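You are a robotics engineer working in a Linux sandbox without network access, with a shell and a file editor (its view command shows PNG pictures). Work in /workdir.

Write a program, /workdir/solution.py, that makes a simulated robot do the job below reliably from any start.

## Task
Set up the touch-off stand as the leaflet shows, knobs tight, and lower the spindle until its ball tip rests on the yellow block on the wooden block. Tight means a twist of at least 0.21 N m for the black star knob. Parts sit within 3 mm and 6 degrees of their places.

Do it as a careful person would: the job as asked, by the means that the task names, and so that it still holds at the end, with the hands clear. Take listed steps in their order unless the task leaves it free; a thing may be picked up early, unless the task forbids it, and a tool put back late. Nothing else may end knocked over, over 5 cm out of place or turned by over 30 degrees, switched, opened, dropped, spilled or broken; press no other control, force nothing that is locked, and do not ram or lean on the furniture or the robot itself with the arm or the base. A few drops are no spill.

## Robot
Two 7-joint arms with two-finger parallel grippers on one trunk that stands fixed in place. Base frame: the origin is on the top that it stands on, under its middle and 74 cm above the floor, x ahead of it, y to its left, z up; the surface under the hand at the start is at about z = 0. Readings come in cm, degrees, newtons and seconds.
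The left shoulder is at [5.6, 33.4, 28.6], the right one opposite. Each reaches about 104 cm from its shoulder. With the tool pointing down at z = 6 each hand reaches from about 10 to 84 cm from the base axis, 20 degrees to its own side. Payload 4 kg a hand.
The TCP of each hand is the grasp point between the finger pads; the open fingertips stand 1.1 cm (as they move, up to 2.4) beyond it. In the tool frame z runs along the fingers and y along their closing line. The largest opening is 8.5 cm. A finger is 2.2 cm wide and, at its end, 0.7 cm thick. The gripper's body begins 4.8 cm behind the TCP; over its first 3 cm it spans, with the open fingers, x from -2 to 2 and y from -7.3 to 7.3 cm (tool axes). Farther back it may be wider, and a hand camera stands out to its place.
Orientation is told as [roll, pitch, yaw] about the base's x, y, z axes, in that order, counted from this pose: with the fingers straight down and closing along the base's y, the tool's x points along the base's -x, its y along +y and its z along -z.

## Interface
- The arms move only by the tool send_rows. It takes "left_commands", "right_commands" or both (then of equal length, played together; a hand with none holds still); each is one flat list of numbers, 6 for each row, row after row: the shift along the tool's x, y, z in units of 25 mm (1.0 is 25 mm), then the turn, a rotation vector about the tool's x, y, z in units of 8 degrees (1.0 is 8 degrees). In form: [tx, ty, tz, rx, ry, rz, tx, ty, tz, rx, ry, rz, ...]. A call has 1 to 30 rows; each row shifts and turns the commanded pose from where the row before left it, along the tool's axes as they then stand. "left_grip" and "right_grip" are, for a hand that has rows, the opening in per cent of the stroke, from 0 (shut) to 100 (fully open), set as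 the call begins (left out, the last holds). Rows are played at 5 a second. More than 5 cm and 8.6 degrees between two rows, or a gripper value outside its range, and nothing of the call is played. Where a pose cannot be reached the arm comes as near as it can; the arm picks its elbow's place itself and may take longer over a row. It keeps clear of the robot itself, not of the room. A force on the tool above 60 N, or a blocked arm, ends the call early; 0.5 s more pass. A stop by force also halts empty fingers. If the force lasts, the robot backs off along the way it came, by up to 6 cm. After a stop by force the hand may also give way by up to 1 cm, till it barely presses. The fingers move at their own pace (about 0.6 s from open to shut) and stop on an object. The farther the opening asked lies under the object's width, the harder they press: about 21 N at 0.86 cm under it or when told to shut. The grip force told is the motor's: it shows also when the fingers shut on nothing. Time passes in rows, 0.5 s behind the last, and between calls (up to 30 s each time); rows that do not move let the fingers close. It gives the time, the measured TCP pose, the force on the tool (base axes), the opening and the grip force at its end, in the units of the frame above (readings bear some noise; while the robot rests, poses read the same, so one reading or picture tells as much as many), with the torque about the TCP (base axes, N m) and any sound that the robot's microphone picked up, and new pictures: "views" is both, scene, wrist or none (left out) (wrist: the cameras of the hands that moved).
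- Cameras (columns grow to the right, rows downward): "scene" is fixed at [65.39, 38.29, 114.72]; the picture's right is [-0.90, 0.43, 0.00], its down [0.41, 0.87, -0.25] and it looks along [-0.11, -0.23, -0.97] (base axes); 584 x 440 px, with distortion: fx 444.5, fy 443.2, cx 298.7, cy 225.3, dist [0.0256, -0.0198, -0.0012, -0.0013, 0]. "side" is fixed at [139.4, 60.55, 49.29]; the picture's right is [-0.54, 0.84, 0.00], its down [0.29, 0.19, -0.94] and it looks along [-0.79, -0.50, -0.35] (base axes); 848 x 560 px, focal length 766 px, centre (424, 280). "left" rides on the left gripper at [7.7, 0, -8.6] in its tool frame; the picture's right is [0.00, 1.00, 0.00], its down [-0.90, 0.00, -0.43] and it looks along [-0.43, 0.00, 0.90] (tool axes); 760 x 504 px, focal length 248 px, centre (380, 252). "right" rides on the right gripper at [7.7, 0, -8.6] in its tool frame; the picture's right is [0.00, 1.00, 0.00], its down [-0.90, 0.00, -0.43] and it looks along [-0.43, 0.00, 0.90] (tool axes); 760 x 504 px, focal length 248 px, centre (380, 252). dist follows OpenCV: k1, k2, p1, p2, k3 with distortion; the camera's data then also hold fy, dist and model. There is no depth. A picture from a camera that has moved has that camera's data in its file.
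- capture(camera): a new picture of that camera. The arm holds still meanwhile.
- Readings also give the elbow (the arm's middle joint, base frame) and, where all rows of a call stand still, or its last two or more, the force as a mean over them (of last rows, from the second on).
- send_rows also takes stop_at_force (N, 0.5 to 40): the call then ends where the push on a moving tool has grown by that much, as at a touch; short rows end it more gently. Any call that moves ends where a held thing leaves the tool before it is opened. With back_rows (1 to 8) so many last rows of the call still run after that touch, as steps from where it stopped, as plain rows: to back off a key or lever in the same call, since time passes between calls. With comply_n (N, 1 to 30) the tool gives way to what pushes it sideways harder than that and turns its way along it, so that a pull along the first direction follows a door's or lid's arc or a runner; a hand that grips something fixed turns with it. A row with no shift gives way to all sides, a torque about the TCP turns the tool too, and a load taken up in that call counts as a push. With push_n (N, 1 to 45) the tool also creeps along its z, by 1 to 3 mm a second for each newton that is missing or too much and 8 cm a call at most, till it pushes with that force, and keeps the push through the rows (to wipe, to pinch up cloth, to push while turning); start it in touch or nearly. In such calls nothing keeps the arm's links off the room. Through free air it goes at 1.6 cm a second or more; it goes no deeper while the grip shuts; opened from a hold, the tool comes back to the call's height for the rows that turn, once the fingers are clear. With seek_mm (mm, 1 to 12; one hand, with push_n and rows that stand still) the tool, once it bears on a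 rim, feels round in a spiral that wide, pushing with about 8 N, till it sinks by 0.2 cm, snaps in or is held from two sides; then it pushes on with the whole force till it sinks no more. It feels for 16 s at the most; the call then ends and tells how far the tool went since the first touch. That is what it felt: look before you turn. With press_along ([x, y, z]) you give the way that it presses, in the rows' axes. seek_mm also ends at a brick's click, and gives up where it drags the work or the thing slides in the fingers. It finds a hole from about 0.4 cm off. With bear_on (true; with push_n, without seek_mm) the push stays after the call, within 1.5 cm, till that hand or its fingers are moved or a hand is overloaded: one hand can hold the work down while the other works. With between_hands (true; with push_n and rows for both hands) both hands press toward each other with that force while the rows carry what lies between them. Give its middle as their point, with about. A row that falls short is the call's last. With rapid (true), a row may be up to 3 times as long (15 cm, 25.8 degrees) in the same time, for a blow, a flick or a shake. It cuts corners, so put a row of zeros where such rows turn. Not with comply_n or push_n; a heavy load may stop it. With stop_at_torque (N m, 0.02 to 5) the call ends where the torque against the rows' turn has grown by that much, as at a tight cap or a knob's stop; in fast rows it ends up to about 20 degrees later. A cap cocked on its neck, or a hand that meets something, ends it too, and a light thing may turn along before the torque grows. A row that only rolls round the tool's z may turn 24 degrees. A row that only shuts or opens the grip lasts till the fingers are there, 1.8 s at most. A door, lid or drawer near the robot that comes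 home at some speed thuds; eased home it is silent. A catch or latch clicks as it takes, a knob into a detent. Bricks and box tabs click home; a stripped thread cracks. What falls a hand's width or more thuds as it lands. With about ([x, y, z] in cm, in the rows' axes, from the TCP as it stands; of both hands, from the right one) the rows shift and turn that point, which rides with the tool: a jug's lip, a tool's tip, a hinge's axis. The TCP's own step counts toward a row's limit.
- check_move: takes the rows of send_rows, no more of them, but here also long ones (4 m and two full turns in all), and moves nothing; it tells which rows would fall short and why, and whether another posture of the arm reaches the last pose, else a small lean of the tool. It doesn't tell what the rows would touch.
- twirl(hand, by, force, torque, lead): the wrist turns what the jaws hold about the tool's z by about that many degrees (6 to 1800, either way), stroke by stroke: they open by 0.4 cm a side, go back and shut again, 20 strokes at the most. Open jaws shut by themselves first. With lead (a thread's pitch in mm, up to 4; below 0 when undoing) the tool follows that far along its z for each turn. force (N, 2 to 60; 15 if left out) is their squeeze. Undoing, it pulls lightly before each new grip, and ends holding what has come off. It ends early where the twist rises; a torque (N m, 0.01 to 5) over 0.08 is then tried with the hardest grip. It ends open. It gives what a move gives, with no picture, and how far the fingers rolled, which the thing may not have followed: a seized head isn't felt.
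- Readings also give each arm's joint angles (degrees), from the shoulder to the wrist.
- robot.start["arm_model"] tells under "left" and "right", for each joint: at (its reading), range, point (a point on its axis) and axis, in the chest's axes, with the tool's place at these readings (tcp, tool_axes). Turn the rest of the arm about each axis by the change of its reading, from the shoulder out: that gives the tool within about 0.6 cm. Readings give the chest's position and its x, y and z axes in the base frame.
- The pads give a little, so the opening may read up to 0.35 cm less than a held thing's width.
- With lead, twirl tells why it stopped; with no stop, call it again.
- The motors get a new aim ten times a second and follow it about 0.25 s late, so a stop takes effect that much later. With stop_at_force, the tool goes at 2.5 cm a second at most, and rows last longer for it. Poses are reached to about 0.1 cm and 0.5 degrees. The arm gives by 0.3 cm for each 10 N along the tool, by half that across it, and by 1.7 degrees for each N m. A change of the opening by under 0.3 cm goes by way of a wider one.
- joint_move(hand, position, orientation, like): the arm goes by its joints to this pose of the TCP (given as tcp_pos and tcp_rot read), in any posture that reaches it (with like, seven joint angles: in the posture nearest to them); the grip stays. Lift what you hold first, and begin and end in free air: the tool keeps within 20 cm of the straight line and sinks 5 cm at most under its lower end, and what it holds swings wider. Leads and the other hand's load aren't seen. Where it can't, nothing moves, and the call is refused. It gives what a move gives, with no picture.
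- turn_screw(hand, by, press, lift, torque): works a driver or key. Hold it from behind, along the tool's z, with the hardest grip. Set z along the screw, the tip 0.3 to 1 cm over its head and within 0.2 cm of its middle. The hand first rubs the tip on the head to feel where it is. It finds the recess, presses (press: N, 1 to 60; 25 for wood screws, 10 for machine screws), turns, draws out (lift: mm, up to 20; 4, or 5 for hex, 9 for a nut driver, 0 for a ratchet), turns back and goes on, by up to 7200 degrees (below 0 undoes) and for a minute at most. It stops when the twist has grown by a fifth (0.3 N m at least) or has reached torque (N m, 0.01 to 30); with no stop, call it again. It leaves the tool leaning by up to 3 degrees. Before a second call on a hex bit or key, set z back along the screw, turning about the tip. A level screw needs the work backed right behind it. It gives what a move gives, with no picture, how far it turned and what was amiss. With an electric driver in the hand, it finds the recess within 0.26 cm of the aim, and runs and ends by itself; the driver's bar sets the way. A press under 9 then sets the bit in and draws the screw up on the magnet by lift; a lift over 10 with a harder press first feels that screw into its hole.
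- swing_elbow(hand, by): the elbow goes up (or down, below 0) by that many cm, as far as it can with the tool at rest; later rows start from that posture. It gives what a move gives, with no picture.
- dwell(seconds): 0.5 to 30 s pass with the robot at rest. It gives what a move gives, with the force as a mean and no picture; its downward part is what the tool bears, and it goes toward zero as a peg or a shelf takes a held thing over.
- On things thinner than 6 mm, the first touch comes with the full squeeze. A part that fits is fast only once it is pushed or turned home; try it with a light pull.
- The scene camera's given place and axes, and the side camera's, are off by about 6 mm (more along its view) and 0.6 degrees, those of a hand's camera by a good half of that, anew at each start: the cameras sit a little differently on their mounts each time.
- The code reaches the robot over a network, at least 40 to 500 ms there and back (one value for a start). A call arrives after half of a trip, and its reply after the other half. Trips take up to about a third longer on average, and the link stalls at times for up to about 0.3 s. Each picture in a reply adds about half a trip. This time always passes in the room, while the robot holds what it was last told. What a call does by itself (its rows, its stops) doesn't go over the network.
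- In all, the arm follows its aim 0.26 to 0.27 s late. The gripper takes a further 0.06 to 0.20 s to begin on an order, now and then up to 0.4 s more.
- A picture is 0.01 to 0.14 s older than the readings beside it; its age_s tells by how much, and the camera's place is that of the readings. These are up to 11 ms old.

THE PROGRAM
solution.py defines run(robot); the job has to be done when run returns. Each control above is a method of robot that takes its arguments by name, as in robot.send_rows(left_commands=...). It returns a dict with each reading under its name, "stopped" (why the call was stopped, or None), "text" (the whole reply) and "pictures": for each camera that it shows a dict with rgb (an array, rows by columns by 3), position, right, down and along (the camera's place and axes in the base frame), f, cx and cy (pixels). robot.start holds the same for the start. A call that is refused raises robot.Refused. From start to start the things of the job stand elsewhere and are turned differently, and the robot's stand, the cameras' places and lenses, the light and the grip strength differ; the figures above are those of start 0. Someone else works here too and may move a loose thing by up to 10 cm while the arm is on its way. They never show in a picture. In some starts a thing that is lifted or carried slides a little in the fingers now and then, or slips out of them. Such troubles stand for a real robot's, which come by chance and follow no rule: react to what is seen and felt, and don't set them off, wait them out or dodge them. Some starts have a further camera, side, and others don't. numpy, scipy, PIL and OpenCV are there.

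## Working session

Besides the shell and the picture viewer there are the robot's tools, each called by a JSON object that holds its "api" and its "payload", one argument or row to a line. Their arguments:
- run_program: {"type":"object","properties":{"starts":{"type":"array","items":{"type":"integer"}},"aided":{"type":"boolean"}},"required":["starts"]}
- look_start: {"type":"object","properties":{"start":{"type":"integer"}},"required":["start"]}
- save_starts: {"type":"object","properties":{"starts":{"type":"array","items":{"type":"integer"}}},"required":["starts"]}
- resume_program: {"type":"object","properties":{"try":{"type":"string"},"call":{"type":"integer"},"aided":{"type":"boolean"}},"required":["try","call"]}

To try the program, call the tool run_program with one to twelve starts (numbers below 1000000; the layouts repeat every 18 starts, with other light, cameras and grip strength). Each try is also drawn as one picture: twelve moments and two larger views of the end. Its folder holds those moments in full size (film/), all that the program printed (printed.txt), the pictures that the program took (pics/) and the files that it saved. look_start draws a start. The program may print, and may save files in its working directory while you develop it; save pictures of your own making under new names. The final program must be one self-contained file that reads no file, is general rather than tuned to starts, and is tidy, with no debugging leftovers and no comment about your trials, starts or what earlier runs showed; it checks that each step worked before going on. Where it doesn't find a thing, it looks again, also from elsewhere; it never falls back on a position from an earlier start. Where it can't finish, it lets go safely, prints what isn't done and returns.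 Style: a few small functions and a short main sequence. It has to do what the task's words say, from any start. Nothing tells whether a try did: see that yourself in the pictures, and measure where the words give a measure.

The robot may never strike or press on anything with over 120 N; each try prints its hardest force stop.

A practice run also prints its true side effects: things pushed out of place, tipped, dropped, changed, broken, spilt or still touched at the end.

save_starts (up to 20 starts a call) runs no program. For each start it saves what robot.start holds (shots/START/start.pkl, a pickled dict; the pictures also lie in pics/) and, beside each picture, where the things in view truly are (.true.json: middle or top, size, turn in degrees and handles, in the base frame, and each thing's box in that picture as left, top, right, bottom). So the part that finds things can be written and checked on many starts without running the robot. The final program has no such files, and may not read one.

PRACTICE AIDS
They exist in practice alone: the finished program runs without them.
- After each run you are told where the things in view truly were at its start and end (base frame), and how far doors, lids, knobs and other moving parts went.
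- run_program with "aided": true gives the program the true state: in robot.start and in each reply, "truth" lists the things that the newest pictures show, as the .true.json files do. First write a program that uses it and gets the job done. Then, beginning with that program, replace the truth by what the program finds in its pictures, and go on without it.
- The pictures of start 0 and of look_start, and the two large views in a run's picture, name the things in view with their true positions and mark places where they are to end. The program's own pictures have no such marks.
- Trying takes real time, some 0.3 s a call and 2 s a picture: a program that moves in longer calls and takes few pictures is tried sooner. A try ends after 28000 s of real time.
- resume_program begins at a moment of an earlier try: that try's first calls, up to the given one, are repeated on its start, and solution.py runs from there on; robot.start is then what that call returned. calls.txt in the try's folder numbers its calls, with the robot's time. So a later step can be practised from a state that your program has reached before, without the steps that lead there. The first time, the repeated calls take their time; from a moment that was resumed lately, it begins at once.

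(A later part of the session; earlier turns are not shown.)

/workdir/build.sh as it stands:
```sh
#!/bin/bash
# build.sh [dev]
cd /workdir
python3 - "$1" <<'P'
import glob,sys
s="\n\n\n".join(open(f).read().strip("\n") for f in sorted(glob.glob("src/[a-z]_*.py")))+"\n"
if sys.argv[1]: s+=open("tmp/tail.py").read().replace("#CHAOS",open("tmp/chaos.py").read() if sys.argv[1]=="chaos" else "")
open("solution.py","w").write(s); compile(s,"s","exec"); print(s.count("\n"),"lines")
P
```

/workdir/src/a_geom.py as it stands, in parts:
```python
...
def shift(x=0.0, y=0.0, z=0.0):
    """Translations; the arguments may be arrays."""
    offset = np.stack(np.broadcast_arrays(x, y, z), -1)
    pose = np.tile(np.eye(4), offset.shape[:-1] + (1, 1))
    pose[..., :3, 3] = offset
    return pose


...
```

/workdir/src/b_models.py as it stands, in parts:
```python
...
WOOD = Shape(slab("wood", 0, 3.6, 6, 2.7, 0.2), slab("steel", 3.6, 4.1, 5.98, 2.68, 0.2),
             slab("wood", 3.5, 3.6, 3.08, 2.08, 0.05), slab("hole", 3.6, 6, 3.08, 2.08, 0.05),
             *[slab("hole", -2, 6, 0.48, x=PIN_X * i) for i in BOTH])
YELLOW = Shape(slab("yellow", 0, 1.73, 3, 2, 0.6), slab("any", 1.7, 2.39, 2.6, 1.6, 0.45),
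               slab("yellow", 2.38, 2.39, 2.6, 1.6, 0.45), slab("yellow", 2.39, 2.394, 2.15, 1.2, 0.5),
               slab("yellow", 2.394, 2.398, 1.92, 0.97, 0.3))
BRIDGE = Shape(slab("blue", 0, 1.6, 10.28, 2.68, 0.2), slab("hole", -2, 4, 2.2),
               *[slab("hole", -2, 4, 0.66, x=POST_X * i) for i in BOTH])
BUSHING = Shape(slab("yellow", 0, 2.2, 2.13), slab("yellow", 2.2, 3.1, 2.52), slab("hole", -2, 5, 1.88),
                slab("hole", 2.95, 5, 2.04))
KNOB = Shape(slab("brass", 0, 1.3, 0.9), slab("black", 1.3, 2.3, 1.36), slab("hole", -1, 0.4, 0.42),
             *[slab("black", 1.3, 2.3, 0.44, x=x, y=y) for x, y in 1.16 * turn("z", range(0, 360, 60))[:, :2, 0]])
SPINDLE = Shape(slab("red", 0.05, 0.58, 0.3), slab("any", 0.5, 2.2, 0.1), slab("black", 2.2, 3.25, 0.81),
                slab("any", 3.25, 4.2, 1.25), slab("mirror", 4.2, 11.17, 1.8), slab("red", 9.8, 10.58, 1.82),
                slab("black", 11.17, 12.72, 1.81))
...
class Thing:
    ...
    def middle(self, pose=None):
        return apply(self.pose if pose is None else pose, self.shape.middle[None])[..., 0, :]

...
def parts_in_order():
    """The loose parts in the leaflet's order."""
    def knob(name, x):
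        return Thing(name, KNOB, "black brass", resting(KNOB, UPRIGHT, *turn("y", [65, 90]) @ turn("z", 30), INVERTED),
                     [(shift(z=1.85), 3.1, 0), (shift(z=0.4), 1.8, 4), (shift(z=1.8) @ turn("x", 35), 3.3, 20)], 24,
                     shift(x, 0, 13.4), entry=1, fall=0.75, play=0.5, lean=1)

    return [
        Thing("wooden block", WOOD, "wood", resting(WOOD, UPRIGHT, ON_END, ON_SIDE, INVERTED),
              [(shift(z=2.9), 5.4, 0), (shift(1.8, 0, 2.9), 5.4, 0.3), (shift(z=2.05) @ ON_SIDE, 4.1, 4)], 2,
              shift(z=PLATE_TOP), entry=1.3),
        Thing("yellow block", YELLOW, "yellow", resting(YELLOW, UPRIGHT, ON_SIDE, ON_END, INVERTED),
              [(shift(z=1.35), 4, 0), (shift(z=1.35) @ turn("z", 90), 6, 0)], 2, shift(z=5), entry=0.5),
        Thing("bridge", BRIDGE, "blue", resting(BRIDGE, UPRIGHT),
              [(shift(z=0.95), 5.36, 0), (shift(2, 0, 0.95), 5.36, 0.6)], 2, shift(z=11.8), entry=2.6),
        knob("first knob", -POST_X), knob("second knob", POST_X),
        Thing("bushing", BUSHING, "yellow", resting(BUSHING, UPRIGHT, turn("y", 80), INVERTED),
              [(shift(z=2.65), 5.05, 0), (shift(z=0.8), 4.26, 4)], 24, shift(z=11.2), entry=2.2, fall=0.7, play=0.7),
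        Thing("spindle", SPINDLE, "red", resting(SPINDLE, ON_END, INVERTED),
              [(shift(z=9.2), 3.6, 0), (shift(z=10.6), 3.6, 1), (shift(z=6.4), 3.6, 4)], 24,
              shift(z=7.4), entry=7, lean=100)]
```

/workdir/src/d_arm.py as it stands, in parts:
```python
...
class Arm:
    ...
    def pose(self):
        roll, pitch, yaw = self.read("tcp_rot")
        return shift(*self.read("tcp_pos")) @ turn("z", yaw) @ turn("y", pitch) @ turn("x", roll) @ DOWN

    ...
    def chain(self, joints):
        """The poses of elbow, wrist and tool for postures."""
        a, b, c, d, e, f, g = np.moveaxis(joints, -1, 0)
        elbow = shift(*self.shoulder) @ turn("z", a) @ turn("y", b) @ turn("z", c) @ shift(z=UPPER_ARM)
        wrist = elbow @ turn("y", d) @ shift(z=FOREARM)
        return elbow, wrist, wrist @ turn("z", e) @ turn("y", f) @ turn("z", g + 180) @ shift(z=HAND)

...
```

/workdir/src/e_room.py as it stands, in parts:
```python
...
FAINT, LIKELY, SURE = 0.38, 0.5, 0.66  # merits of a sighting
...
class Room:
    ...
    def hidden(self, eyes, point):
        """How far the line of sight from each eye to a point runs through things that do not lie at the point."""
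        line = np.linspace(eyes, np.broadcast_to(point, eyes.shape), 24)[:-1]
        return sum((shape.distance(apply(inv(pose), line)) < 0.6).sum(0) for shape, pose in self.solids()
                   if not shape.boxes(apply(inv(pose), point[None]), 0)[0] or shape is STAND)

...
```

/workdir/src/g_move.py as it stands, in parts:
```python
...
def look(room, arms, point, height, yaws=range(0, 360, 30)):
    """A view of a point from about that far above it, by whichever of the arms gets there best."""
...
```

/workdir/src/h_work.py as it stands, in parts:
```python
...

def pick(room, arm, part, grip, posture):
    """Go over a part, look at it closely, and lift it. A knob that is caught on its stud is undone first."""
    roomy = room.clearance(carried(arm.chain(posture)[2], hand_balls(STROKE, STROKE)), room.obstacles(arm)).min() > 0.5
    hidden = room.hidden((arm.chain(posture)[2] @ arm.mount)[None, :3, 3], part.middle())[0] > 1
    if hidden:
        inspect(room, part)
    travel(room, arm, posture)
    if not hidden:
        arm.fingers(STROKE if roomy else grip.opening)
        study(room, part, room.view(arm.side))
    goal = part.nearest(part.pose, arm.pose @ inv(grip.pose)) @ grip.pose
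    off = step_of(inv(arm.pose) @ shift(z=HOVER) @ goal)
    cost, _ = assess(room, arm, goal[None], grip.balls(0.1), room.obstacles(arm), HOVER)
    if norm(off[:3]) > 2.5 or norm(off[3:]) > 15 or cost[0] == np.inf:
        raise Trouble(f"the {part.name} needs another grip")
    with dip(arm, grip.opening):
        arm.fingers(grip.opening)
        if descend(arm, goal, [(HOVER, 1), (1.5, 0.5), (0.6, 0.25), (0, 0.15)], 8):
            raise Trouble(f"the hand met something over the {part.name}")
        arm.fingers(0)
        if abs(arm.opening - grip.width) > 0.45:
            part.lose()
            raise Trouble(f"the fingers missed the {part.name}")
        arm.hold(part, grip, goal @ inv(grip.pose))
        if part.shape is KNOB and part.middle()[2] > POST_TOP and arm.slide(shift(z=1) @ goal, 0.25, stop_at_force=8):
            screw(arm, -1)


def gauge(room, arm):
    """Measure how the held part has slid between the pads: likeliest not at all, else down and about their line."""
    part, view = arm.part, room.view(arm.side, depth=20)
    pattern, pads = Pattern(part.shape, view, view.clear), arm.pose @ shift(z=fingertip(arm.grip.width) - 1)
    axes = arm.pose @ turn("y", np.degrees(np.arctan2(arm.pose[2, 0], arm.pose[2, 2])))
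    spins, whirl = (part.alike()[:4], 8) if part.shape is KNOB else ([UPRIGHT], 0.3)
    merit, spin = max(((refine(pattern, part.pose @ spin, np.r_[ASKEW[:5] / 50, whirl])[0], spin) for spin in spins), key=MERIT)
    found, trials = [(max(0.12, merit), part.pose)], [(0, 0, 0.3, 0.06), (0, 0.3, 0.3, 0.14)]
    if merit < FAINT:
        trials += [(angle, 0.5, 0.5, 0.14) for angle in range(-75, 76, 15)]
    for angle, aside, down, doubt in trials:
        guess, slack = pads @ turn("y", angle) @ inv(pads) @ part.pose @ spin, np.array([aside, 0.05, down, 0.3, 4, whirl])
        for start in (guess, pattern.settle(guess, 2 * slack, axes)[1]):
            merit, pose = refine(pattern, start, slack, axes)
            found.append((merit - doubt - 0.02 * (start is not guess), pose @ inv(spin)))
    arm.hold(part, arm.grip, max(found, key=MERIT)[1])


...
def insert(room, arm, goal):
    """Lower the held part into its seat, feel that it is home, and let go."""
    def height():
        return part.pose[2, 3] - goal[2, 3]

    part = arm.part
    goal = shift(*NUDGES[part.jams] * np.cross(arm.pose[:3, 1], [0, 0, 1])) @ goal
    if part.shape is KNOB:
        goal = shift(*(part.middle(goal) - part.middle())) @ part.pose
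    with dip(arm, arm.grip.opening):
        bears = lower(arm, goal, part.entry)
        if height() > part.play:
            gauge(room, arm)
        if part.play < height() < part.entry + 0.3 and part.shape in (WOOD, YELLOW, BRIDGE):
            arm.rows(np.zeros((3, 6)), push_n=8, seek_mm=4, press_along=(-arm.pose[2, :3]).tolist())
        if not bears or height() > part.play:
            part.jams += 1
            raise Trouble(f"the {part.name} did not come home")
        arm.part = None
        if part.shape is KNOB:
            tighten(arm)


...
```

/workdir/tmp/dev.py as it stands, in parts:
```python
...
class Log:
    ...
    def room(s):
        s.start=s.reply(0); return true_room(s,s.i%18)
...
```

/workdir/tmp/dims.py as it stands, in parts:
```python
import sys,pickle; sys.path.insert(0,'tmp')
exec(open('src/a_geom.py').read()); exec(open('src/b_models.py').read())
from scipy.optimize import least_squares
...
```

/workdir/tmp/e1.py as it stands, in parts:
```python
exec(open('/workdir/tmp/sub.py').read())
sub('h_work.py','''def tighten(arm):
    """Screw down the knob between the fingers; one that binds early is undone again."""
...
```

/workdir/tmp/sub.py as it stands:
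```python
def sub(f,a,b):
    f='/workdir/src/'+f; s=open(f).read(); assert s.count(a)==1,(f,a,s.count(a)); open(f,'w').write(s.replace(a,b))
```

```bash
cd /workdir; export OMP_NUM_THREADS=1 OPENBLAS_NUM_THREADS=1; python3 - <<'P'
import sys; sys.path.insert(0,'tmp')
from sub import sub
sub('h_work.py','''    part, view = arm.part, room.view(arm.side, depth=20)
''','''    if out_of_sight(room, arm, arm.pose, arm.part):
        return
    part, view = arm.part, room.view(arm.side, depth=20)
''')
sub('h_work.py','''    hidden = room.hidden((arm.chain(posture)[2] @ arm.mount)[None, :3, 3], part.middle())[0] > 1
''','''    hidden = out_of_sight(room, arm, arm.chain(posture)[2], part)
''')
sub('h_work.py','''def pick(room, arm''','''def out_of_sight(room, arm, tool, part):
    """Whether something hides a part from the hand's camera, with the tool at this pose."""
    return room.hidden((tool @ arm.mount)[None, :3, 3], part.middle())[0] > 1


def pick(room, arm''')
sub('h_work.py','''    if merit < FAINT:
        trials += [(angle, 0.5, 0.5, 0.14) for angle in range(-75, 76, 15)]''','''    if merit < (LIKELY if part.shape is SPINDLE else FAINT):
        trials += [(angle, 0.5, 0.5, 0.13 + abs(angle) / 1500) for angle in range(-75, 76, 15)]''')
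sub('h_work.py','part.shape in (WOOD, YELLOW, BRIDGE):','part.shape not in (KNOB, BUSHING):')
sub('b_models.py','shift(z=5), entry=0.5),','shift(z=5), entry=0.5,\n              play=0.33),')
sub('b_models.py',"""A 'hole' is cut out; an 'any' prism has no set look.\"\"\"""","""A 'hole' is cut out.

    A 'mirror' prism has edges but no set colour, and an 'any' prism has neither.\"\"\"""") if 0 else None
sub('a_geom.py',"""A 'hole' is cut out; an 'any' prism has no set look.\"\"\"""","""A 'hole' is cut out.

    A 'mirror' prism has edges but no set colour, and an 'any' prism has neither.\"\"\"""")
P
./build.sh dev; cat tmp/mock.py | head -80; (time python3 tmp/mock.py 4 5 6 12 2>&1 | tail -30)
```

```text
1545 lines
exec(open('/workdir/tmp/dev.py').read())
import copy
VERBOSE='-v' in sys.argv
class Mock:
    class Refused(Exception): pass
    def __init__(s,i):
        s.start=start(i); s.world=true_room(Still(i),i); s.clock=0; s.hops=0; s.pics=0; s.turns=0; s.gap=9
        s.q={a.side:a.joints for a in s.world.arms}; s.T={a.side:a.pose for a in s.world.arms}; s.w={'left':8.5,'right':8.5}; s.held={}
        s.A={a.side:a for a in s.world.arms}
    def reply(s,stopped=None,**k):
        r=dict(stopped=stopped,**k)
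        for h,a in s.A.items():
            r[h+'_tcp_pos']=s.T[h][:3,3]; r[h+'_joint angles']=s.q[h]*a.signs; r[h+'_grip_width']=s.w[h]
            with warnings.catch_warnings(action='ignore'): r[h+'_tcp_rot']=Rotation.from_matrix((s.T[h]@DOWN)[:3,:3]).as_euler('xyz',degrees=True)
        return r
    def place(s,h,T):
        s.T[h]=T
        if h in s.held: p,rel=s.held[h]; p.pose=T@rel
    def joint_move(s,hand,position,orientation,like):
        q=np.array(like)*s.A[hand].signs; dt=abs(q-s.q[hand]).max()/20+.9; s.clock+=dt; s.hops+=1
        s.q[hand]=q; s.place(hand,s.A[hand].chain(q)[2])
        if VERBOSE: print('      hop',hand,q.round().astype(int),s.T[hand][:3,3].round(),'%.0fs'%dt)
        return s.reply()
    def twirl(s,hand,by,**k):
        s.held.pop(hand,None); s.w[hand]=4.4; s.turns+=1; s.clock+=88; assert by>0
        return s.reply(None if s.turns%2 else 'the torque asked for',**{'fingers rolled':by})
    def send_rows(s,stop_at_force=None,**k):
        h='left' if 'left_commands' in k else 'right'; rows=np.reshape(k[h+'_commands'],(-1,6))*[2.5,2.5,2.5,8,8,8]
        assert len(rows)<=30 and norm(rows[:,:3],axis=1).max()<5 and norm(rows[:,3:],axis=1).max()<8.6
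        s.clock+=.7+max(len(rows)*.2,norm(rows[:,:3],axis=1).sum()/2.5*bool(stop_at_force))
        if h+'_grip' in k:
            s.w_before=s.w[h]; s.w[h]=k[h+"_grip"]*.085
            if s.w[h]>0:
                p=s.held.pop(h,[None])[0]
                if p and apply(p.pose,p.shape.points)[:,2].min()>3 and norm((p.pose-s.world.stand.pose@p.seat)[:3,3])>1: p.pose=shift(z=-apply(p.pose,p.shape.points)[:,2].min())@p.pose
            elif s.w_before>0:
                best=0
                for p in s.world.parts:
                    if norm(p.middle()-s.T[h][:3,3])>12: continue
                    rel=inv(p.pose)@s.T[h]
                    for w in np.arange(s.w_before,max(1,best),-.05):
                        hit=[p.shape.distance(apply(rel,grid(np.linspace(-1.05,1.05,9),[k*w/2],fingertip(w)-np.arange(0.03,3.7,.2)))).min()<0 for k in BOTH]
                        if any(hit):
                            s.w[h]=best=w; s.held[h]=p,inv(rel)
                            if VERBOSE: print('      contact',p.name,w)
                            break
        if not rows.any(): return s.reply()
        for row in rows:
            T=s.T[h]@motion(row); qs=s.A[h].postures(T); ok=~np.isnan(qs).any(1)
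            if not ok.any(): print('      SHORT',h,T[:3,3],s.q[h]); return s.reply()
            s.q[h]=qs[ok][abs(qs[ok]-s.q[h]).max(1).argmin()]; down=T[2,3]<s.T[h][2,3]; s.place(h,T)
            if h in s.held and down:
                p=s.held[h][0]; S=s.world.stand.pose@p.seat; low=apply(p.pose,p.shape.points)[:,2].min()
                floor=S[2,3]+p.fall if norm((p.pose-S)[:2,3])<.3 and p.pose[2,2]>.99 else 0
                if low<floor: s.place(h,shift(z=floor-low)@T); return s.reply('force')
            b=s.world.parts[2]
            if s.w[h]==0:
                tip=(T@shift(z=fingertip(0)))[:3,3]; d=tip[:2]-b.middle()[:2]
                if tip[2]<1.7 and 1<norm(d)<2.2: b.pose=shift(*(d-unit(d)))@b.pose
                elif not down and abs(row[:3]@T[2,:3])<.05 and h not in s.held:
                    for p in s.world.loose():
                        if p is b and norm(d)<2.2: continue
                        way=unit(T[:3,:3]@row[:3])*[1,1,0]
                        for _ in range(30):
                            if p.shape.distance(apply(inv(p.pose),tip[None]+[0,0,.3]))[0]>.7: break
                            p.pose=shift(*.1*way)@p.pose
                        if (abs(apply(inv(s.world.stand.pose)@p.pose,p.shape.points))[:,:2]>[13.5,6]).any(1).all(): p.pose=shift(z=-apply(p.pose,p.shape.points)[:,2].min())@p.pose
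        return s.reply()
def view(room,camera,picture=None,depth=0): room.robot.pics+=picture is None
Room.view=view
def study(room,part,view):
    t=room.robot.world.parts[room.parts.index(part)]; near=norm(t.middle()-part.middle())<3; part.pose=t.pose.copy()
    for p in room.loose(): p.pose=room.robot.world.parts[room.parts.index(p)].pose.copy()
    if not near: raise Trouble('moved')
def find(room,things,views,least=0):
    for p,t in zip(room.parts,room.robot.world.parts):
        if p.pose is None: p.pose=t.pose.copy()
def gauge(room,arm): room.robot.pics+=1
def shows_seated(room,part,view):
    t=room.robot.world.parts[room.parts.index(part)]; return norm((t.pose-room.stand.pose@part.seat)[:3,3])<1
start 4
    lay_down
The stand is set up and the spindle rests on the block.
  clock 748 hops 39 pics 27 cpu 8
start 5
    lay_down
    lay_down
The stand is set up and the spindle rests on the block.
  clock 742 hops 39 pics 29 cpu 14
start 6
The stand is set up and the spindle rests on the block.
  clock 684 hops 31 pics 25 cpu 9
start 12
    lay_down
The stand is set up and the spindle rests on the block.
  clock 722 hops 35 pics 27 cpu 10
real	0m41.618s
user	0m39.693s
sys	0m1.377s
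```

{"api": "run_program", "payload": {
  "starts": [124,125,126,127,128,129,130,131,132,133,134,135]
}}

```text
start 124: the program ran to its end; ended at 867 s after 239 calls; force stops 0; side effects: none; picture: runs/018_start124/film.png
truly, at the start (base frame, cm): small wooden block middle [48.2, -32.6, 2.1], turned -132.0 degrees; yellow setting block middle [29.6, -22.7, 1.2], turned -111.0 degrees; blue bridge middle [28.7, -2.8, 0.8], turned 174.0 degrees; brass guide bushing middle [65.6, -21.6, 1.6], turned 99.0 degrees; bench spindle middle [65.1, -0.6, 2.1], turned 151.0 degrees; black star knob middle [96.2, 0.3, 1.2], turned 120.0 degrees; black star knob middle [55.3, 3.2, 1.2], turned -72.0 degrees; touch-off leaflet middle [54.9, 19.2, 13.3], turned -5.0 degrees
truly, at the end (base frame, cm): small wooden block middle [60.1, -9.5, 3.5], turned 0.0 degrees; yellow setting block middle [60.1, -9.5, 6.2], turned -180.0 degrees; blue bridge middle [60.0, -9.5, 12.6], turned -180.0 degrees; brass guide bushing middle [60.0, -9.5, 12.8], turned 133.0 degrees; bench spindle middle [60.0, -9.5, 13.8], turned -175.0 degrees; black star knob middle [68.8, -9.5, 14.6], turned 7.0 degrees; black star knob middle [51.2, -9.5, 14.6], turned -82.0 degrees
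50/655] recognise second knob merit 0.77 shown 1.00 moved [-0.04  0.03  0.  ] tilt 0
  [174 t550/655] study second knob [31.79 -2.28  1.15] 
  [181 t564/667] picked second knob right tilt 0 width 3.19 off [ 0.08 -0.   -0.06  0.    0.    0.  ]
  [183 t569/673] gauge 0.47 0.63 0.49 0.63 0.55 slid [0. 0. 0.] ry -0.0 
      stop 187 send_rows stopped in row 10 (right hand): the force on the tool changed by as mu [68.79, -9.59, 17.23] [-0.7, 0.3, 0.5] [0.0, -0.06, 0.01] []
  [187 t577/682] lowered True off [-0.01 -0.04  0.01  0.1   0.   -0.4 ] tool tilt 0
      twirl 189 770.0 5 None [68.81, -9.52, 16.97] [26.4, 58.1, 20.9, 38.6, -17.9, 85.0, -153.7] []
      twirl 190 720.0 5 None [68.88, -9.41, 16.73] [27.5, 59.0, 24.1, 37.5, -19.9, 86.1, -154.0] []
      twirl 191 655.0 6 the twist at the wrist rose to the torque asked for [68.81, -9.5, 16.54] [21.9, 58.1, 4.6, 37.8, -3.4, 84.1, -44.2] []
  [193 t772/836] == installed second knob True cpu 42
  [196 t778/842] recognise bushing merit 0.83 shown 1.00 moved [-0.02 -0.01  0.  ] tilt 0
  [196 t778/842] study bushing [ 65.58 -21.55   1.55] 
  [203 t793/852] picked bushing right tilt 0 width 5.07 off [-0.09  0.    0.02  0.    0.    0.  ]
  [206 t795/857] gauge 0.68 0.68 0.68 0.71 0.71 slid [0. 0. 0.] ry 0.0 
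      stop 210 send_rows stopped in row 14 (right hand): the force on the tool changed by as mu [59.91, -9.47, 15.51] [0.1, 0.1, 0.9] [0.02, 0.03, 0.0] []
  [210 t804/867] lowered True off [ 0.02  0.01  0.08  0.    0.2  -0.15] tool tilt 0
  [213 t809/872] seated? bushing True 0.69 [ 0.01 -0.04  0.11  0.04  0.07 -0.  ] 
  [213 t809/872] == installed bushing True cpu 44
  [217 t818/881] recognise spindle merit 0.80 shown 1.00 moved [-0.03 -0.26  0.  ] tilt 90
  [217 t818/881] study spindle [17.01 15.74  1.76] 
  [224 t832/893] picked spindle right tilt 7 width 3.56 off [-0.07  0.    0.11  0.   -0.1   0.  ]
  [227 t838/902] gauge 0.56 0.58 0.61 0.55 0.53 slid [-0.  0.  0.] ry 0.0 
      stop 231 send_rows stopped in row 30 (right hand): the force on the tool changed by as mu [60.23, -10.43, 16.82] [0.3, 0.2, -3.0] [-0.02, 0.01, 0.0] []
  [231 t850/913] lowered True off [ 0.05  0.06  0.02  0.05 -0.1   0.35] tool tilt 83
  [234 t856/919] seated? spindle False 0.30 [ 0.06 -0.1   0.03 -0.15 -0.86 -0.  ] 
  [238 t864/925] seated? spindle True 0.71 [ 0.03 -0.12 -0.12 -0.52 -0.6   0.  ] 
  [238 t864/925] == installed spindle True cpu 47
The stand is set up and the spindle rests on the block.
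  [239 t867/927] end 14:04:29

start 125: the program ran to its end; ended at 702 s after 168 calls; force stops 0; side effects: none; picture: runs/018_start125/film.png
truly, at the start (base frame, cm): small wooden block middle [47.5, -1.6, 2.1], turned 3.0 degrees; yellow setting block middle [58.7, 26.3, 1.2], turned -47.0 degrees; blue bridge middle [79.4, -1.1, 0.8], turned 134.0 degrees; brass guide bushing middle [20.6, 6.8, 1.6], turned -119.0 degrees; bench spindle middle [-0.1, 12.9, 1.8], turned -175.0 degrees; black star knob middle [25.8, 22.2, 1.2], turned -156.0 degrees; black star knob middle [39.8, 22.8, 1.2], turned -137.0 degrees; touch-off leaflet middle [41.2, -21.7, 13.3], turned 168.0 degrees
truly, at the end (base frame, cm): small wooden block middle [40.0, 9.5, 3.5], turned 0.0 degrees; yellow setting block middle [40.0, 9.5, 6.2], turned 0.0 degrees; blue bridge middle [40.0, 9.5, 12.6], turned 180.0 degrees; brass guide bushing middle [40.0, 9.5, 12.8], turned -77.0 degrees; bench spindle middle [40.1, 9.4, 13.8], turned -146.0 degrees; black star knob middle [31.2, 9.5, 14.6], turned -141.0 degrees; black star knob middle [48.8, 9.5, 14.6], turned -113.0 degrees
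 9.1, 58.2, 16.0] []
  [102 t391/446] == installed first knob True cpu 20
  [107 t399/455] recognise second knob merit 0.78 shown 1.00 moved [0.04 0.03 0.  ] tilt 0
  [107 t399/455] study second knob [25.74 22.15  1.15] 
  [114 t414/468] picked second knob right tilt 0 width 2.93 off [-0.03  0.   -0.04  0.   -0.3   0.  ]
  [116 t415/472] gauge 0.53 0.63 0.49 0.63 0.43 slid [0. 0. 0.] ry 0.0 
      stop 120 send_rows stopped in row 8 (right hand): the force on the tool changed by as muc [31.16, 9.49, 17.2] [-0.3, -0.1, 0.9] [-0.02, 0.03, 0.0] []
  [120 t424/479] lowered True off [ 0.01  0.01 -0.   -0.1   0.1   0.1 ] tool tilt 0
      twirl 122 900.0 6 None [31.23, 9.51, 16.89] [93.6, 43.0, 60.9, 90.8, -40.2, 70.0, -174.9] []
      twirl 123 720.0 5 None [31.22, 9.54, 16.72] [94.5, 43.6, 61.6, 90.7, -39.9, 69.7, -175.6] []
      twirl 124 501.0 5 the twist at the wrist rose to the torque asked for [31.19, 9.52, 16.59] [82.1, 35.9, 36.3, 89.7, -22.1, 62.2, -121.1] []
  [126 t609/648] == installed second knob True cpu 21
  [130 t616/657] recognise bushing merit 0.83 shown 0.89 moved [0.01 0.03 0.  ] tilt 0
  [130 t616/657] study bushing [20.58  6.79  1.55] 
  [137 t630/668] picked bushing right tilt 0 width 5.06 off [ 0.01  0.   -0.05  0.    0.    0.  ]
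  [140 t634/674] gauge 0.76 0.79 0.79 0.79 0.79 slid [0. 0. 0.] ry -0.0 
      stop 144 send_rows stopped in row 14 (right hand): the force on the tool changed by as mu [40.0, 9.5, 15.5] [0.4, 0.1, -0.1] [-0.05, 0.0, -0.01] []
  [144 t643/684] lowered True off [-0.01  0.01  0.   -0.1   0.1  -0.06] tool tilt 0
  [147 t648/689] seated? bushing True 0.75 [-0.03  0.07  0.05 -0.13  0.01 -0.  ] 
  [147 t648/689] == installed bushing True cpu 25
  [150 t657/699] recognise spindle merit 0.77 shown 1.00 moved [-0.04 -0.01  0.  ] tilt 90
  [150 t657/699] study spindle [-0.15 12.93  1.82] 
  [157 t671/708] picked spindle right tilt 15 width 3.64 off [ 0.03  0.   -0.07  0.   -0.31  0.  ]
  [160 t680/721] gauge 0.18 0.18 0.17 0.10 0.29 slid [-1.22  0.    3.66] ry -38.8 
      stop 164 send_rows stopped in row 29 (right hand): the force on the tool changed by as mu [41.59, 8.01, 19.42] [-1.1, 1.6, -5.4] [0.03, -0.05, -0.01] []
  [164 t693/735] lowered True off [-0.01 -0.08  0.1  -0.06  0.05  0.06] tool tilt 52
  [167 t698/740] seated? spindle True 0.61 [ 0.03 -0.08 -0.08 -1.23 -0.72 -0.  ] 
  [167 t698/740] == installed spindle True cpu 28
The stand is set up and the spindle rests on the block.
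  [168 t702/743] end 14:01:24

start 126: the program ran to its end; ended at 796 s after 187 calls; force stops 0; side effects: none; picture: runs/018_start126/film.png
truly, at the start (base frame, cm): small wooden block middle [66.4, 23.0, 2.1], turned -9.0 degrees; yellow setting block middle [89.2, 14.8, 1.2], turned 20.0 degrees; blue bridge middle [87.8, -1.0, 0.8], turned 34.0 degrees; brass guide bushing middle [30.4, -1.8, 1.6], turned 175.0 degrees; bench spindle middle [56.2, -3.8, 1.8], turned -120.0 degrees; black star knob middle [22.3, 2.2, 1.2], turned 134.0 degrees; black star knob middle [21.0, 17.7, 1.2], turned 110.0 degrees; touch-off leaflet middle [49.7, -20.5, 13.3], turned 171.0 degrees
truly, at the end (base frame, cm): small wooden block middle [50.0, 9.5, 3.5], turned 0.0 degrees; yellow setting block middle [50.0, 9.4, 6.2], turned 0.0 degrees; blue bridge middle [50.0, 9.5, 12.6], turned 0.0 degrees; brass guide bushing middle [50.0, 9.5, 12.8], turned -90.0 degrees; bench spindle middle [50.1, 9.5, 13.8], turned -21.0 degrees; black star knob middle [41.2, 9.5, 14.6], turned 140.0 degrees; black star knob middle [58.8, 9.5, 14.6], turned 141.0 degrees
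, 34.0, 1.7, 86.3, -17.0] []
  [121 t466/519] == installed first knob True cpu 28
  [125 t476/528] recognise second knob merit 0.72 shown 1.00 moved [-0.04  0.02  0.  ] tilt 0
  [125 t476/528] study second knob [22.32  2.21  1.15] 
  [132 t493/543] picked second knob left tilt 0 width 2.94 off [0.05 0.   0.1  0.   0.3  0.  ]
  [134 t495/548] gauge 0.46 0.63 0.50 0.64 0.54 slid [-0.  0.  0.] ry 0.0 
      stop 138 send_rows stopped in row 8 (left hand): the force on the tool changed by as much [41.23, 9.49, 17.07] [0.1, 0.5, -0.1] [0.0, 0.03, 0.0] []
  [138 t505/555] lowered True off [ 0.03  0.    0.01  0.   -0.1   0.  ] tool tilt 0
      twirl 140 930.0 6 None [41.23, 9.48, 16.8] [-9.4, 49.2, -76.4, 100.6, 49.5, 73.3, 175.6] []
      twirl 141 720.0 5 None [41.18, 9.47, 16.57] [-8.7, 47.8, -74.8, 101.7, 49.5, 71.4, 175.2] []
      twirl 142 501.0 5 the twist at the wrist rose to the torque asked for [41.18, 9.49, 16.45] [0.2, 34.4, -51.1, 102.5, 31.8, 58.4, 95.5] []
  [144 t689/712] == installed second knob True cpu 30
  [147 t697/720] recognise bushing merit 0.85 shown 1.00 moved [-0.01  0.09  0.  ] tilt 0
  [147 t697/720] study bushing [30.39 -1.77  1.55] 
  [154 t712/731] picked bushing left tilt 0 width 4.93 off [-0.09  0.    0.   -0.    0.    0.  ]
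  [157 t718/737] gauge 0.71 0.71 0.72 0.72 0.73 slid [-0. -0.  0.] ry 0.0 
      stop 161 send_rows stopped in row 14 (left hand): the force on the tool changed by as muc [49.93, 9.53, 15.5] [-0.7, 0.1, 0.6] [-0.01, -0.04, 0.01] []
  [161 t727/748] lowered True off [-0.01  0.02  0.05  0.    0.2  -0.  ] tool tilt 0
  [164 t733/754] seated? bushing True 0.75 [-0.05  0.02  0.09 -0.18 -0.05 -0.  ] 
  [164 t733/754] == installed bushing True cpu 33
  [168 t744/766] recognise spindle merit 0.72 shown 1.00 moved [0.54 1.24 0.  ] tilt 90
  [168 t744/766] study spindle [56.2  -3.78  1.82] 
  [175 t760/777] picked spindle right tilt 30 width 3.56 off [ 0.08 -0.   -0.04  0.    0.   -0.  ]
  [178 t768/786] gauge 0.54 0.63 0.56 0.65 0.51 slid [-0.05  0.    0.03] ry 0.3 
      stop 182 send_rows stopped in row 30 (right hand): the force on the tool changed by as mu [49.39, 8.76, 17.22] [-0.1, 0.0, -2.2] [0.0, 0.02, 0.0] []
  [182 t781/796] lowered True off [-0.02 -0.02 -0.08  0.3   0.01  0.32] tool tilt 60
  [185 t787/802] seated? spindle True 0.58 [ 0.04 -0.08  0.02 -1.01 -0.32 -0.  ] 
  [185 t787/802] == installed spindle True cpu 37
The stand is set up and the spindle rests on the block.
  [187 t796/806] end 14:02:54

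start 127: the program ran to its end; ended at 808 s after 201 calls; force stops 0; side effects: none; picture: runs/018_start127/film.png
truly, at the start (base frame, cm): small wooden block middle [68.0, 20.2, 2.1], turned 66.0 degrees; yellow setting block middle [83.3, 27.1, 1.2], turned -65.0 degrees; blue bridge middle [85.5, 0.2, 0.8], turned -102.0 degrees; brass guide bushing middle [20.8, -10.8, 1.6], turned -16.0 degrees; bench spindle middle [48.8, 7.3, 3.2], turned 5.0 degrees; black star knob middle [16.7, 4.3, 1.2], turned -66.0 degrees; black star knob middle [23.6, 22.7, 1.2], turned 100.0 degrees; touch-off leaflet middle [54.8, -19.5, 13.3], turned -175.0 degrees
truly, at the end (base frame, cm): small wooden block middle [50.0, 9.5, 3.5], turned -1.0 degrees; yellow setting block middle [50.0, 9.5, 6.2], turned 180.0 degrees; blue bridge middle [50.0, 9.5, 12.6], turned 180.0 degrees; brass guide bushing middle [50.0, 9.5, 12.8], turned -6.0 degrees; bench spindle middle [50.0, 9.5, 13.8], turned 42.0 degrees; black star knob middle [41.2, 9.5, 14.6], turned -40.0 degrees; black star knob middle [58.8, 9.5, 14.6], turned 141.0 degrees
.15] 
  [145 t516/574] picked second knob right tilt 0 width 2.97 off [ 0.01  0.   -0.03  0.   -0.3  -0.  ]
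  [147 t520/580] gauge 0.51 0.71 0.62 0.73 0.61 slid [0. 0. 0.] ry -0.0 
      stop 151 send_rows stopped in row 10 (right hand): the force on the tool changed by as mu [41.19, 9.48, 17.14] [0.1, -0.8, 0.0] [-0.03, 0.02, 0.03] []
  [151 t528/590] lowered True off [-0.04  0.01 -0.05  0.1  -0.   -0.  ] tool tilt 0
      twirl 153 940.0 6 None [41.22, 9.5, 16.92] [69.8, 42.6, 37.7, 76.8, -27.4, 69.4, -174.9] []
      twirl 154 720.0 5 None [41.25, 9.53, 16.63] [70.1, 43.1, 38.3, 76.8, -27.9, 69.4, -174.9] []
      twirl 155 475.0 5 the twist at the wrist rose to the torque asked for [41.21, 9.5, 16.49] [55.1, 39.2, 9.9, 76.9, -8.3, 64.0, -83.6] []
  [157 t711/740] == installed second knob True cpu 33
  [162 t723/754] recognise bushing merit 0.80 shown 1.00 moved [0.1  0.05 0.  ] tilt 0
  [162 t723/754] study bushing [ 20.78 -10.83   1.55] 
  [169 t738/766] picked bushing left tilt 0 width 5.06 off [-0.06  0.   -0.02  0.   -0.2   0.  ]
  [171 t741/770] gauge 0.70 0.67 0.67 0.71 0.71 slid [0. 0. 0.] ry 0.0 
      stop 175 send_rows stopped in row 14 (left hand): the force on the tool changed by as muc [50.1, 9.54, 15.49] [-0.7, -0.7, -0.3] [0.04, 0.07, 0.03] []
  [175 t750/779] lowered True off [ 0.03  0.02  0.02  0.    0.3  -0.01] tool tilt 0
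  [178 t755/783] seated? bushing True 0.69 [ 0.    0.02  0.08  0.21  0.31 -0.  ] 
  [178 t755/783] == installed bushing True cpu 36
  [181 t762/791] recognise spindle merit 0.76 shown 1.00 moved [0.08 0.03 0.  ] tilt 90
  [181 t762/791] study spindle [51.71 26.15  1.82] 
  [188 t777/801] picked spindle left tilt 45 width 3.62 off [-0.    0.    0.15 -0.    0.2  -0.  ]
  [191 t784/808] gauge 0.65 0.67 0.66 0.69 0.66 slid [0. 0. 0.] ry 0.0 
      stop 195 send_rows stopped in row 21 (left hand): the force on the tool changed by as muc [49.74, 8.96, 19.74] [-1.0, 0.9, -3.6] [0.0, 0.06, 0.02] []
  [195 t794/816] lowered True off [-0.07  0.03  2.45 -0.07 -0.1   0.06] tool tilt 45
  [196 t794/818] gauge 0.59 0.61 0.62 0.60 0.62 slid [0. 0. 0.] ry -0.0 
      stop 197 send_rows stopped in row 3 (left hand): it sank and bears again, or is held from [49.73, 8.92, 17.32] [-1.0, -0.1, -2.6] [-0.06, 0.02, 0.01] []
  [200 t805/831] seated? spindle True 0.68 [-0.05  0.   -0.07 -0.17  0.54  0.  ] 
  [200 t805/831] == installed spindle True cpu 40
The stand is set up and the spindle rests on the block.
  [201 t808/834] end 14:03:24

start 128: the program ran to its end; ended at 811 s after 185 calls; force stops 0; side effects: none; picture: runs/018_start128/film.png
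truly, at the start (base frame, cm): small wooden block middle [69.3, 16.1, 2.1], turned 80.0 degrees; yellow setting block middle [54.1, 21.6, 1.2], turned -165.0 degrees; blue bridge middle [88.9, 18.7, 0.8], turned -14.0 degrees; brass guide bushing middle [37.7, 22.0, 1.6], turned -171.0 degrees; bench spindle middle [59.3, -2.0, 1.8], turned 66.0 degrees; black star knob middle [30.9, 4.5, 1.2], turned 91.0 degrees; black star knob middle [17.9, 23.0, 1.2], turned 118.0 degrees; touch-off leaflet middle [47.0, -17.9, 13.3], turned 178.0 degrees
truly, at the end (base frame, cm): small wooden block middle [50.0, 9.5, 3.5], turned 0.0 degrees; yellow setting block middle [50.0, 9.5, 6.2], turned -180.0 degrees; blue bridge middle [50.0, 9.5, 12.6], turned 0.0 degrees; brass guide bushing middle [50.0, 9.5, 12.8], turned 122.0 degrees; bench spindle middle [50.0, 9.5, 13.8], turned 143.0 degrees; black star knob middle [41.2, 9.5, 14.6], turned 85.0 degrees; black star knob middle [58.8, 9.5, 14.6], turned 101.0 degrees
nd knob
  [119 t471/527] found second knob [21.13  1.99  1.15] tilt 0 
  [122 t482/536] recognise second knob merit 0.69 shown 1.00 moved [ 1.84  0.54 -0.  ] tilt 0
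  [122 t482/536] study second knob [22.97  2.53  1.15] 
  [129 t499/549] picked second knob left tilt 0 width 3.19 off [ 0.11  0.    0.04  0.   -0.    0.  ]
  [131 t502/555] gauge 0.42 0.58 0.60 0.63 0.60 slid [-0.  0.  0.] ry -0.0 
      stop 135 send_rows stopped in row 9 (left hand): the force on the tool changed by as much [41.26, 9.45, 17.14] [-2.3, -2.3, 0.1] [0.18, -0.3, 0.02] []
  [135 t512/563] lowered True off [ 0.02 -0.03  0.02 -0.2   0.   -0.1 ] tool tilt 0
      twirl 137 930.0 6 None [41.21, 9.49, 16.84] [-9.3, 48.6, -75.9, 100.7, 49.1, 72.7, 175.7] []
      twirl 138 720.0 5 None [41.27, 9.5, 16.75] [-9.4, 48.4, -75.9, 101.4, 49.8, 72.1, 175.2] []
      twirl 139 475.0 5 the twist at the wrist rose to the torque asked for [41.19, 9.5, 16.54] [2.5, 32.8, -47.0, 102.2, 28.7, 57.6, 93.2] []
  [141 t700/715] == installed second knob True cpu 36
  [145 t711/725] recognise bushing merit 0.84 shown 1.00 moved [-0.08 -0.03  0.  ] tilt 0
  [145 t711/725] study bushing [37.69 21.98  1.55] 
  [152 t727/736] picked bushing right tilt 0 width 5.01 off [-0.08  0.   -0.04  0.    0.2   0.  ]
  [155 t732/742] gauge 0.70 0.74 0.75 0.73 0.78 slid [0. 0. 0.] ry -0.0 
      stop 159 send_rows stopped in row 14 (right hand): the force on the tool changed by as mu [49.85, 9.47, 15.52] [-0.9, -1.4, 1.8] [-0.04, 0.0, 0.0] []
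  [159 t742/752] lowered True off [ 0.06 -0.03  0.03  0.   -0.1   0.  ] tool tilt 0
  [162 t747/758] seated? bushing True 0.76 [ 0.02 -0.05  0.09 -0.13 -0.05 -0.  ] 
  [162 t747/758] == installed bushing True cpu 39
  [166 t755/768] recognise spindle merit 0.75 shown 1.00 moved [-0.01  0.11  0.  ] tilt 90
  [166 t755/768] study spindle [59.23 -1.99  1.82] 
  [173 t772/779] picked spindle right tilt 23 width 3.57 off [-0.02  0.   -0.05  0.   -0.2   0.  ]
  [176 t782/790] gauge 0.68 0.80 0.81 0.80 0.79 slid [-0.02  0.    0.01] ry 0.6 
      stop 180 send_rows stopped in row 30 (right hand): the force on the tool changed by as mu [49.2, 8.7, 17.0] [0.1, -0.5, -1.6] [-0.05, 0.06, -0.01] []
  [180 t794/801] lowered True off [-0.06  0.04 -0.06  0.2   0.01 -0.04] tool tilt 67
  [183 t800/806] seated? spindle True 0.69 [ 0.08  0.04  0.01  0.54 -0.33 -0.  ] 
  [183 t800/806] == installed spindle True cpu 43
The stand is set up and the spindle rests on the block.
  [185 t811/812] end 14:02:59

start 129: the program ran to its end; ended at 912 s after 234 calls; force stops 0; side effects: none; picture: runs/018_start129/film.png
truly, at the start (base frame, cm): small wooden block middle [53.7, -32.7, 2.1], turned -176.0 degrees; yellow setting block middle [54.2, 1.3, 1.2], turned -14.0 degrees; blue bridge middle [29.3, -8.9, 0.8], turned 98.0 degrees; brass guide bushing middle [58.6, -24.1, 1.6], turned -4.0 degrees; bench spindle middle [68.5, -19.2, 1.8], turned 86.0 degrees; black star knob middle [96.4, 0.3, 1.2], turned -19.0 degrees; black star knob middle [65.0, 1.2, 1.2], turned -3.0 degrees; touch-off leaflet middle [58.9, 16.6, 13.3], turned 2.0 degrees
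truly, at the end (base frame, cm): small wooden block middle [60.0, -9.5, 3.5], turned -179.0 degrees; yellow setting block middle [60.0, -9.5, 6.2], turned 1.0 degrees; blue bridge middle [60.0, -9.5, 12.6], turned 0.0 degrees; brass guide bushing middle [60.0, -9.5, 12.8], turned 16.0 degrees; bench spindle middle [60.0, -9.5, 13.8], turned 151.0 degrees; black star knob middle [51.2, -9.5, 14.6], turned -42.0 degrees; black star knob middle [68.8, -9.5, 14.6], turned -17.0 degrees
orce on the tool changed by as muc [68.74, -9.31, 17.23] [-1.1, -0.7, 0.4] [0.01, 0.02, 0.03] []
  [177 t609/660] lowered True off [-0.06 -0.03  0.06  0.   -0.    0.  ] tool tilt 0
      twirl 179 930.0 6 None [68.83, -9.43, 16.93] [27.5, 59.1, 26.3, 37.3, -22.9, 86.8, -161.0] []
      twirl 180 720.0 5 None [68.77, -9.53, 16.75] [27.6, 58.6, 25.8, 38.6, -22.3, 85.7, -161.0] []
      twirl 181 501.0 5 the twist at the wrist rose to the torque asked for [68.77, -9.47, 16.57] [24.1, 58.1, 13.3, 38.3, -11.8, 84.3, -92.6] []
  [183 t794/807] == installed second knob True cpu 31
  [186 t802/814] recognise bushing merit 0.81 shown 1.00 moved [ 0.26 -0.03  0.  ] tilt 0
  [186 t802/814] study bushing [ 58.63 -23.9    1.55] 
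  [193 t818/826] picked bushing right tilt 0 width 4.9 off [-0.02  0.   -0.05  0.    0.1   0.  ]
  [196 t821/830] gauge 0.55 0.58 0.73 0.63 0.66 slid [-0.   0.  -0.1] ry -0.9 
      stop 200 send_rows stopped in row 8 (right hand): the force on the tool changed by as muc [60.03, -9.42, 16.96] [0.3, 0.4, -0.3] [0.01, 0.02, 0.02] []
  [200 t829/837] lowered True off [-0.14 -0.03  1.56 -0.3   0.46 -0.2 ] tool tilt 2
  [201 t829/839] gauge 0.57 0.60 0.75 0.62 0.65 slid [-0.    0.    0.01] ry 0.6 
the bushing did not come home
  [204 t834/845] gauge 0.55 0.60 0.74 0.62 0.73 slid [ 0.    0.   -0.01] ry -0.6 
      stop 208 send_rows stopped in row 14 (right hand): the force on the tool changed by as mu [59.78, -9.51, 15.54] [1.2, -0.4, 0.2] [0.01, 0.01, -0.03] []
  [208 t843/854] lowered True off [ 0.    0.07  0.14 -0.   -0.01 -0.21] tool tilt 1
  [211 t849/859] seated? bushing True 0.72 [-0.1   0.1   0.13 -0.28 -0.14  0.  ] 
  [211 t849/859] == installed bushing True cpu 35
  [215 t856/866] recognise spindle merit 0.78 shown 1.00 moved [-0.01 -0.28  0.  ] tilt 90
  [215 t856/866] study spindle [ 68.39 -19.08   1.82] 
  [222 t870/876] picked spindle right tilt 7 width 3.55 off [ 0.09  0.   -0.02  0.    0.1   0.  ]
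  [225 t882/892] gauge 0.55 0.06 0.34 -0.02 0.32 slid [-0.05  0.    0.01] ry 0.7 
      stop 229 send_rows stopped in row 30 (right hand): the force on the tool changed by as mu [59.46, -10.36, 16.78] [0.7, -0.2, -2.6] [-0.01, -0.01, 0.02] []
  [229 t895/904] lowered True off [ 0.   -0.03 -0.12 -0.23 -0.14 -0.03] tool tilt 82
  [232 t901/910] seated? spindle True 0.54 [ 0.14  0.08 -0.07  1.69 -1.    0.  ] 
  [232 t901/910] == installed spindle True cpu 38
The stand is set up and the spindle rests on the block.
  [234 t912/917] end 14:04:20

start 130: the program ran to its end; ended at 924 s after 210 calls; force stops 0; side effects: none; picture: runs/018_start130/film.png
truly, at the start (base frame, cm): small wooden block middle [31.0, -11.7, 2.1], turned 106.0 degrees; yellow setting block middle [24.7, 5.5, 1.2], turned 166.0 degrees; blue bridge middle [38.0, -28.0, 0.8], turned 11.0 degrees; brass guide bushing middle [93.8, 4.6, 1.6], turned 70.0 degrees; bench spindle middle [73.3, -31.7, 1.8], turned 44.0 degrees; black star knob middle [96.3, -2.9, 1.2], turned -145.0 degrees; black star knob middle [65.7, -20.3, 1.2], turned -151.0 degrees; touch-off leaflet middle [55.4, 19.1, 13.3], turned 17.0 degrees
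truly, at the end (base frame, cm): small wooden block middle [60.0, -9.5, 3.5], turned 180.0 degrees; yellow setting block middle [60.1, -9.5, 6.2], turned -179.0 degrees; blue bridge middle [60.0, -9.5, 12.6], turned 0.0 degrees; brass guide bushing middle [60.0, -9.5, 12.8], turned 71.0 degrees; bench spindle middle [60.0, -9.6, 13.8], turned 141.0 degrees; black star knob middle [68.8, -9.5, 14.6], turned -55.0 degrees; black star knob middle [51.2, -9.5, 14.6], turned -143.0 degrees
2 t543/595] study second knob [31.05 -7.88  1.15] 
  [149 t562/612] picked second knob right tilt 0 width 3.15 off [-0.03  0.   -0.03  0.   -0.1   0.  ]
  [151 t568/621] gauge 0.45 0.69 0.68 0.68 0.64 slid [0.   0.   0.04] ry 2.7 
  [153 t571/626] gauge 0.47 0.66 0.61 0.67 0.65 slid [0. 0. 0.] ry -0.0 
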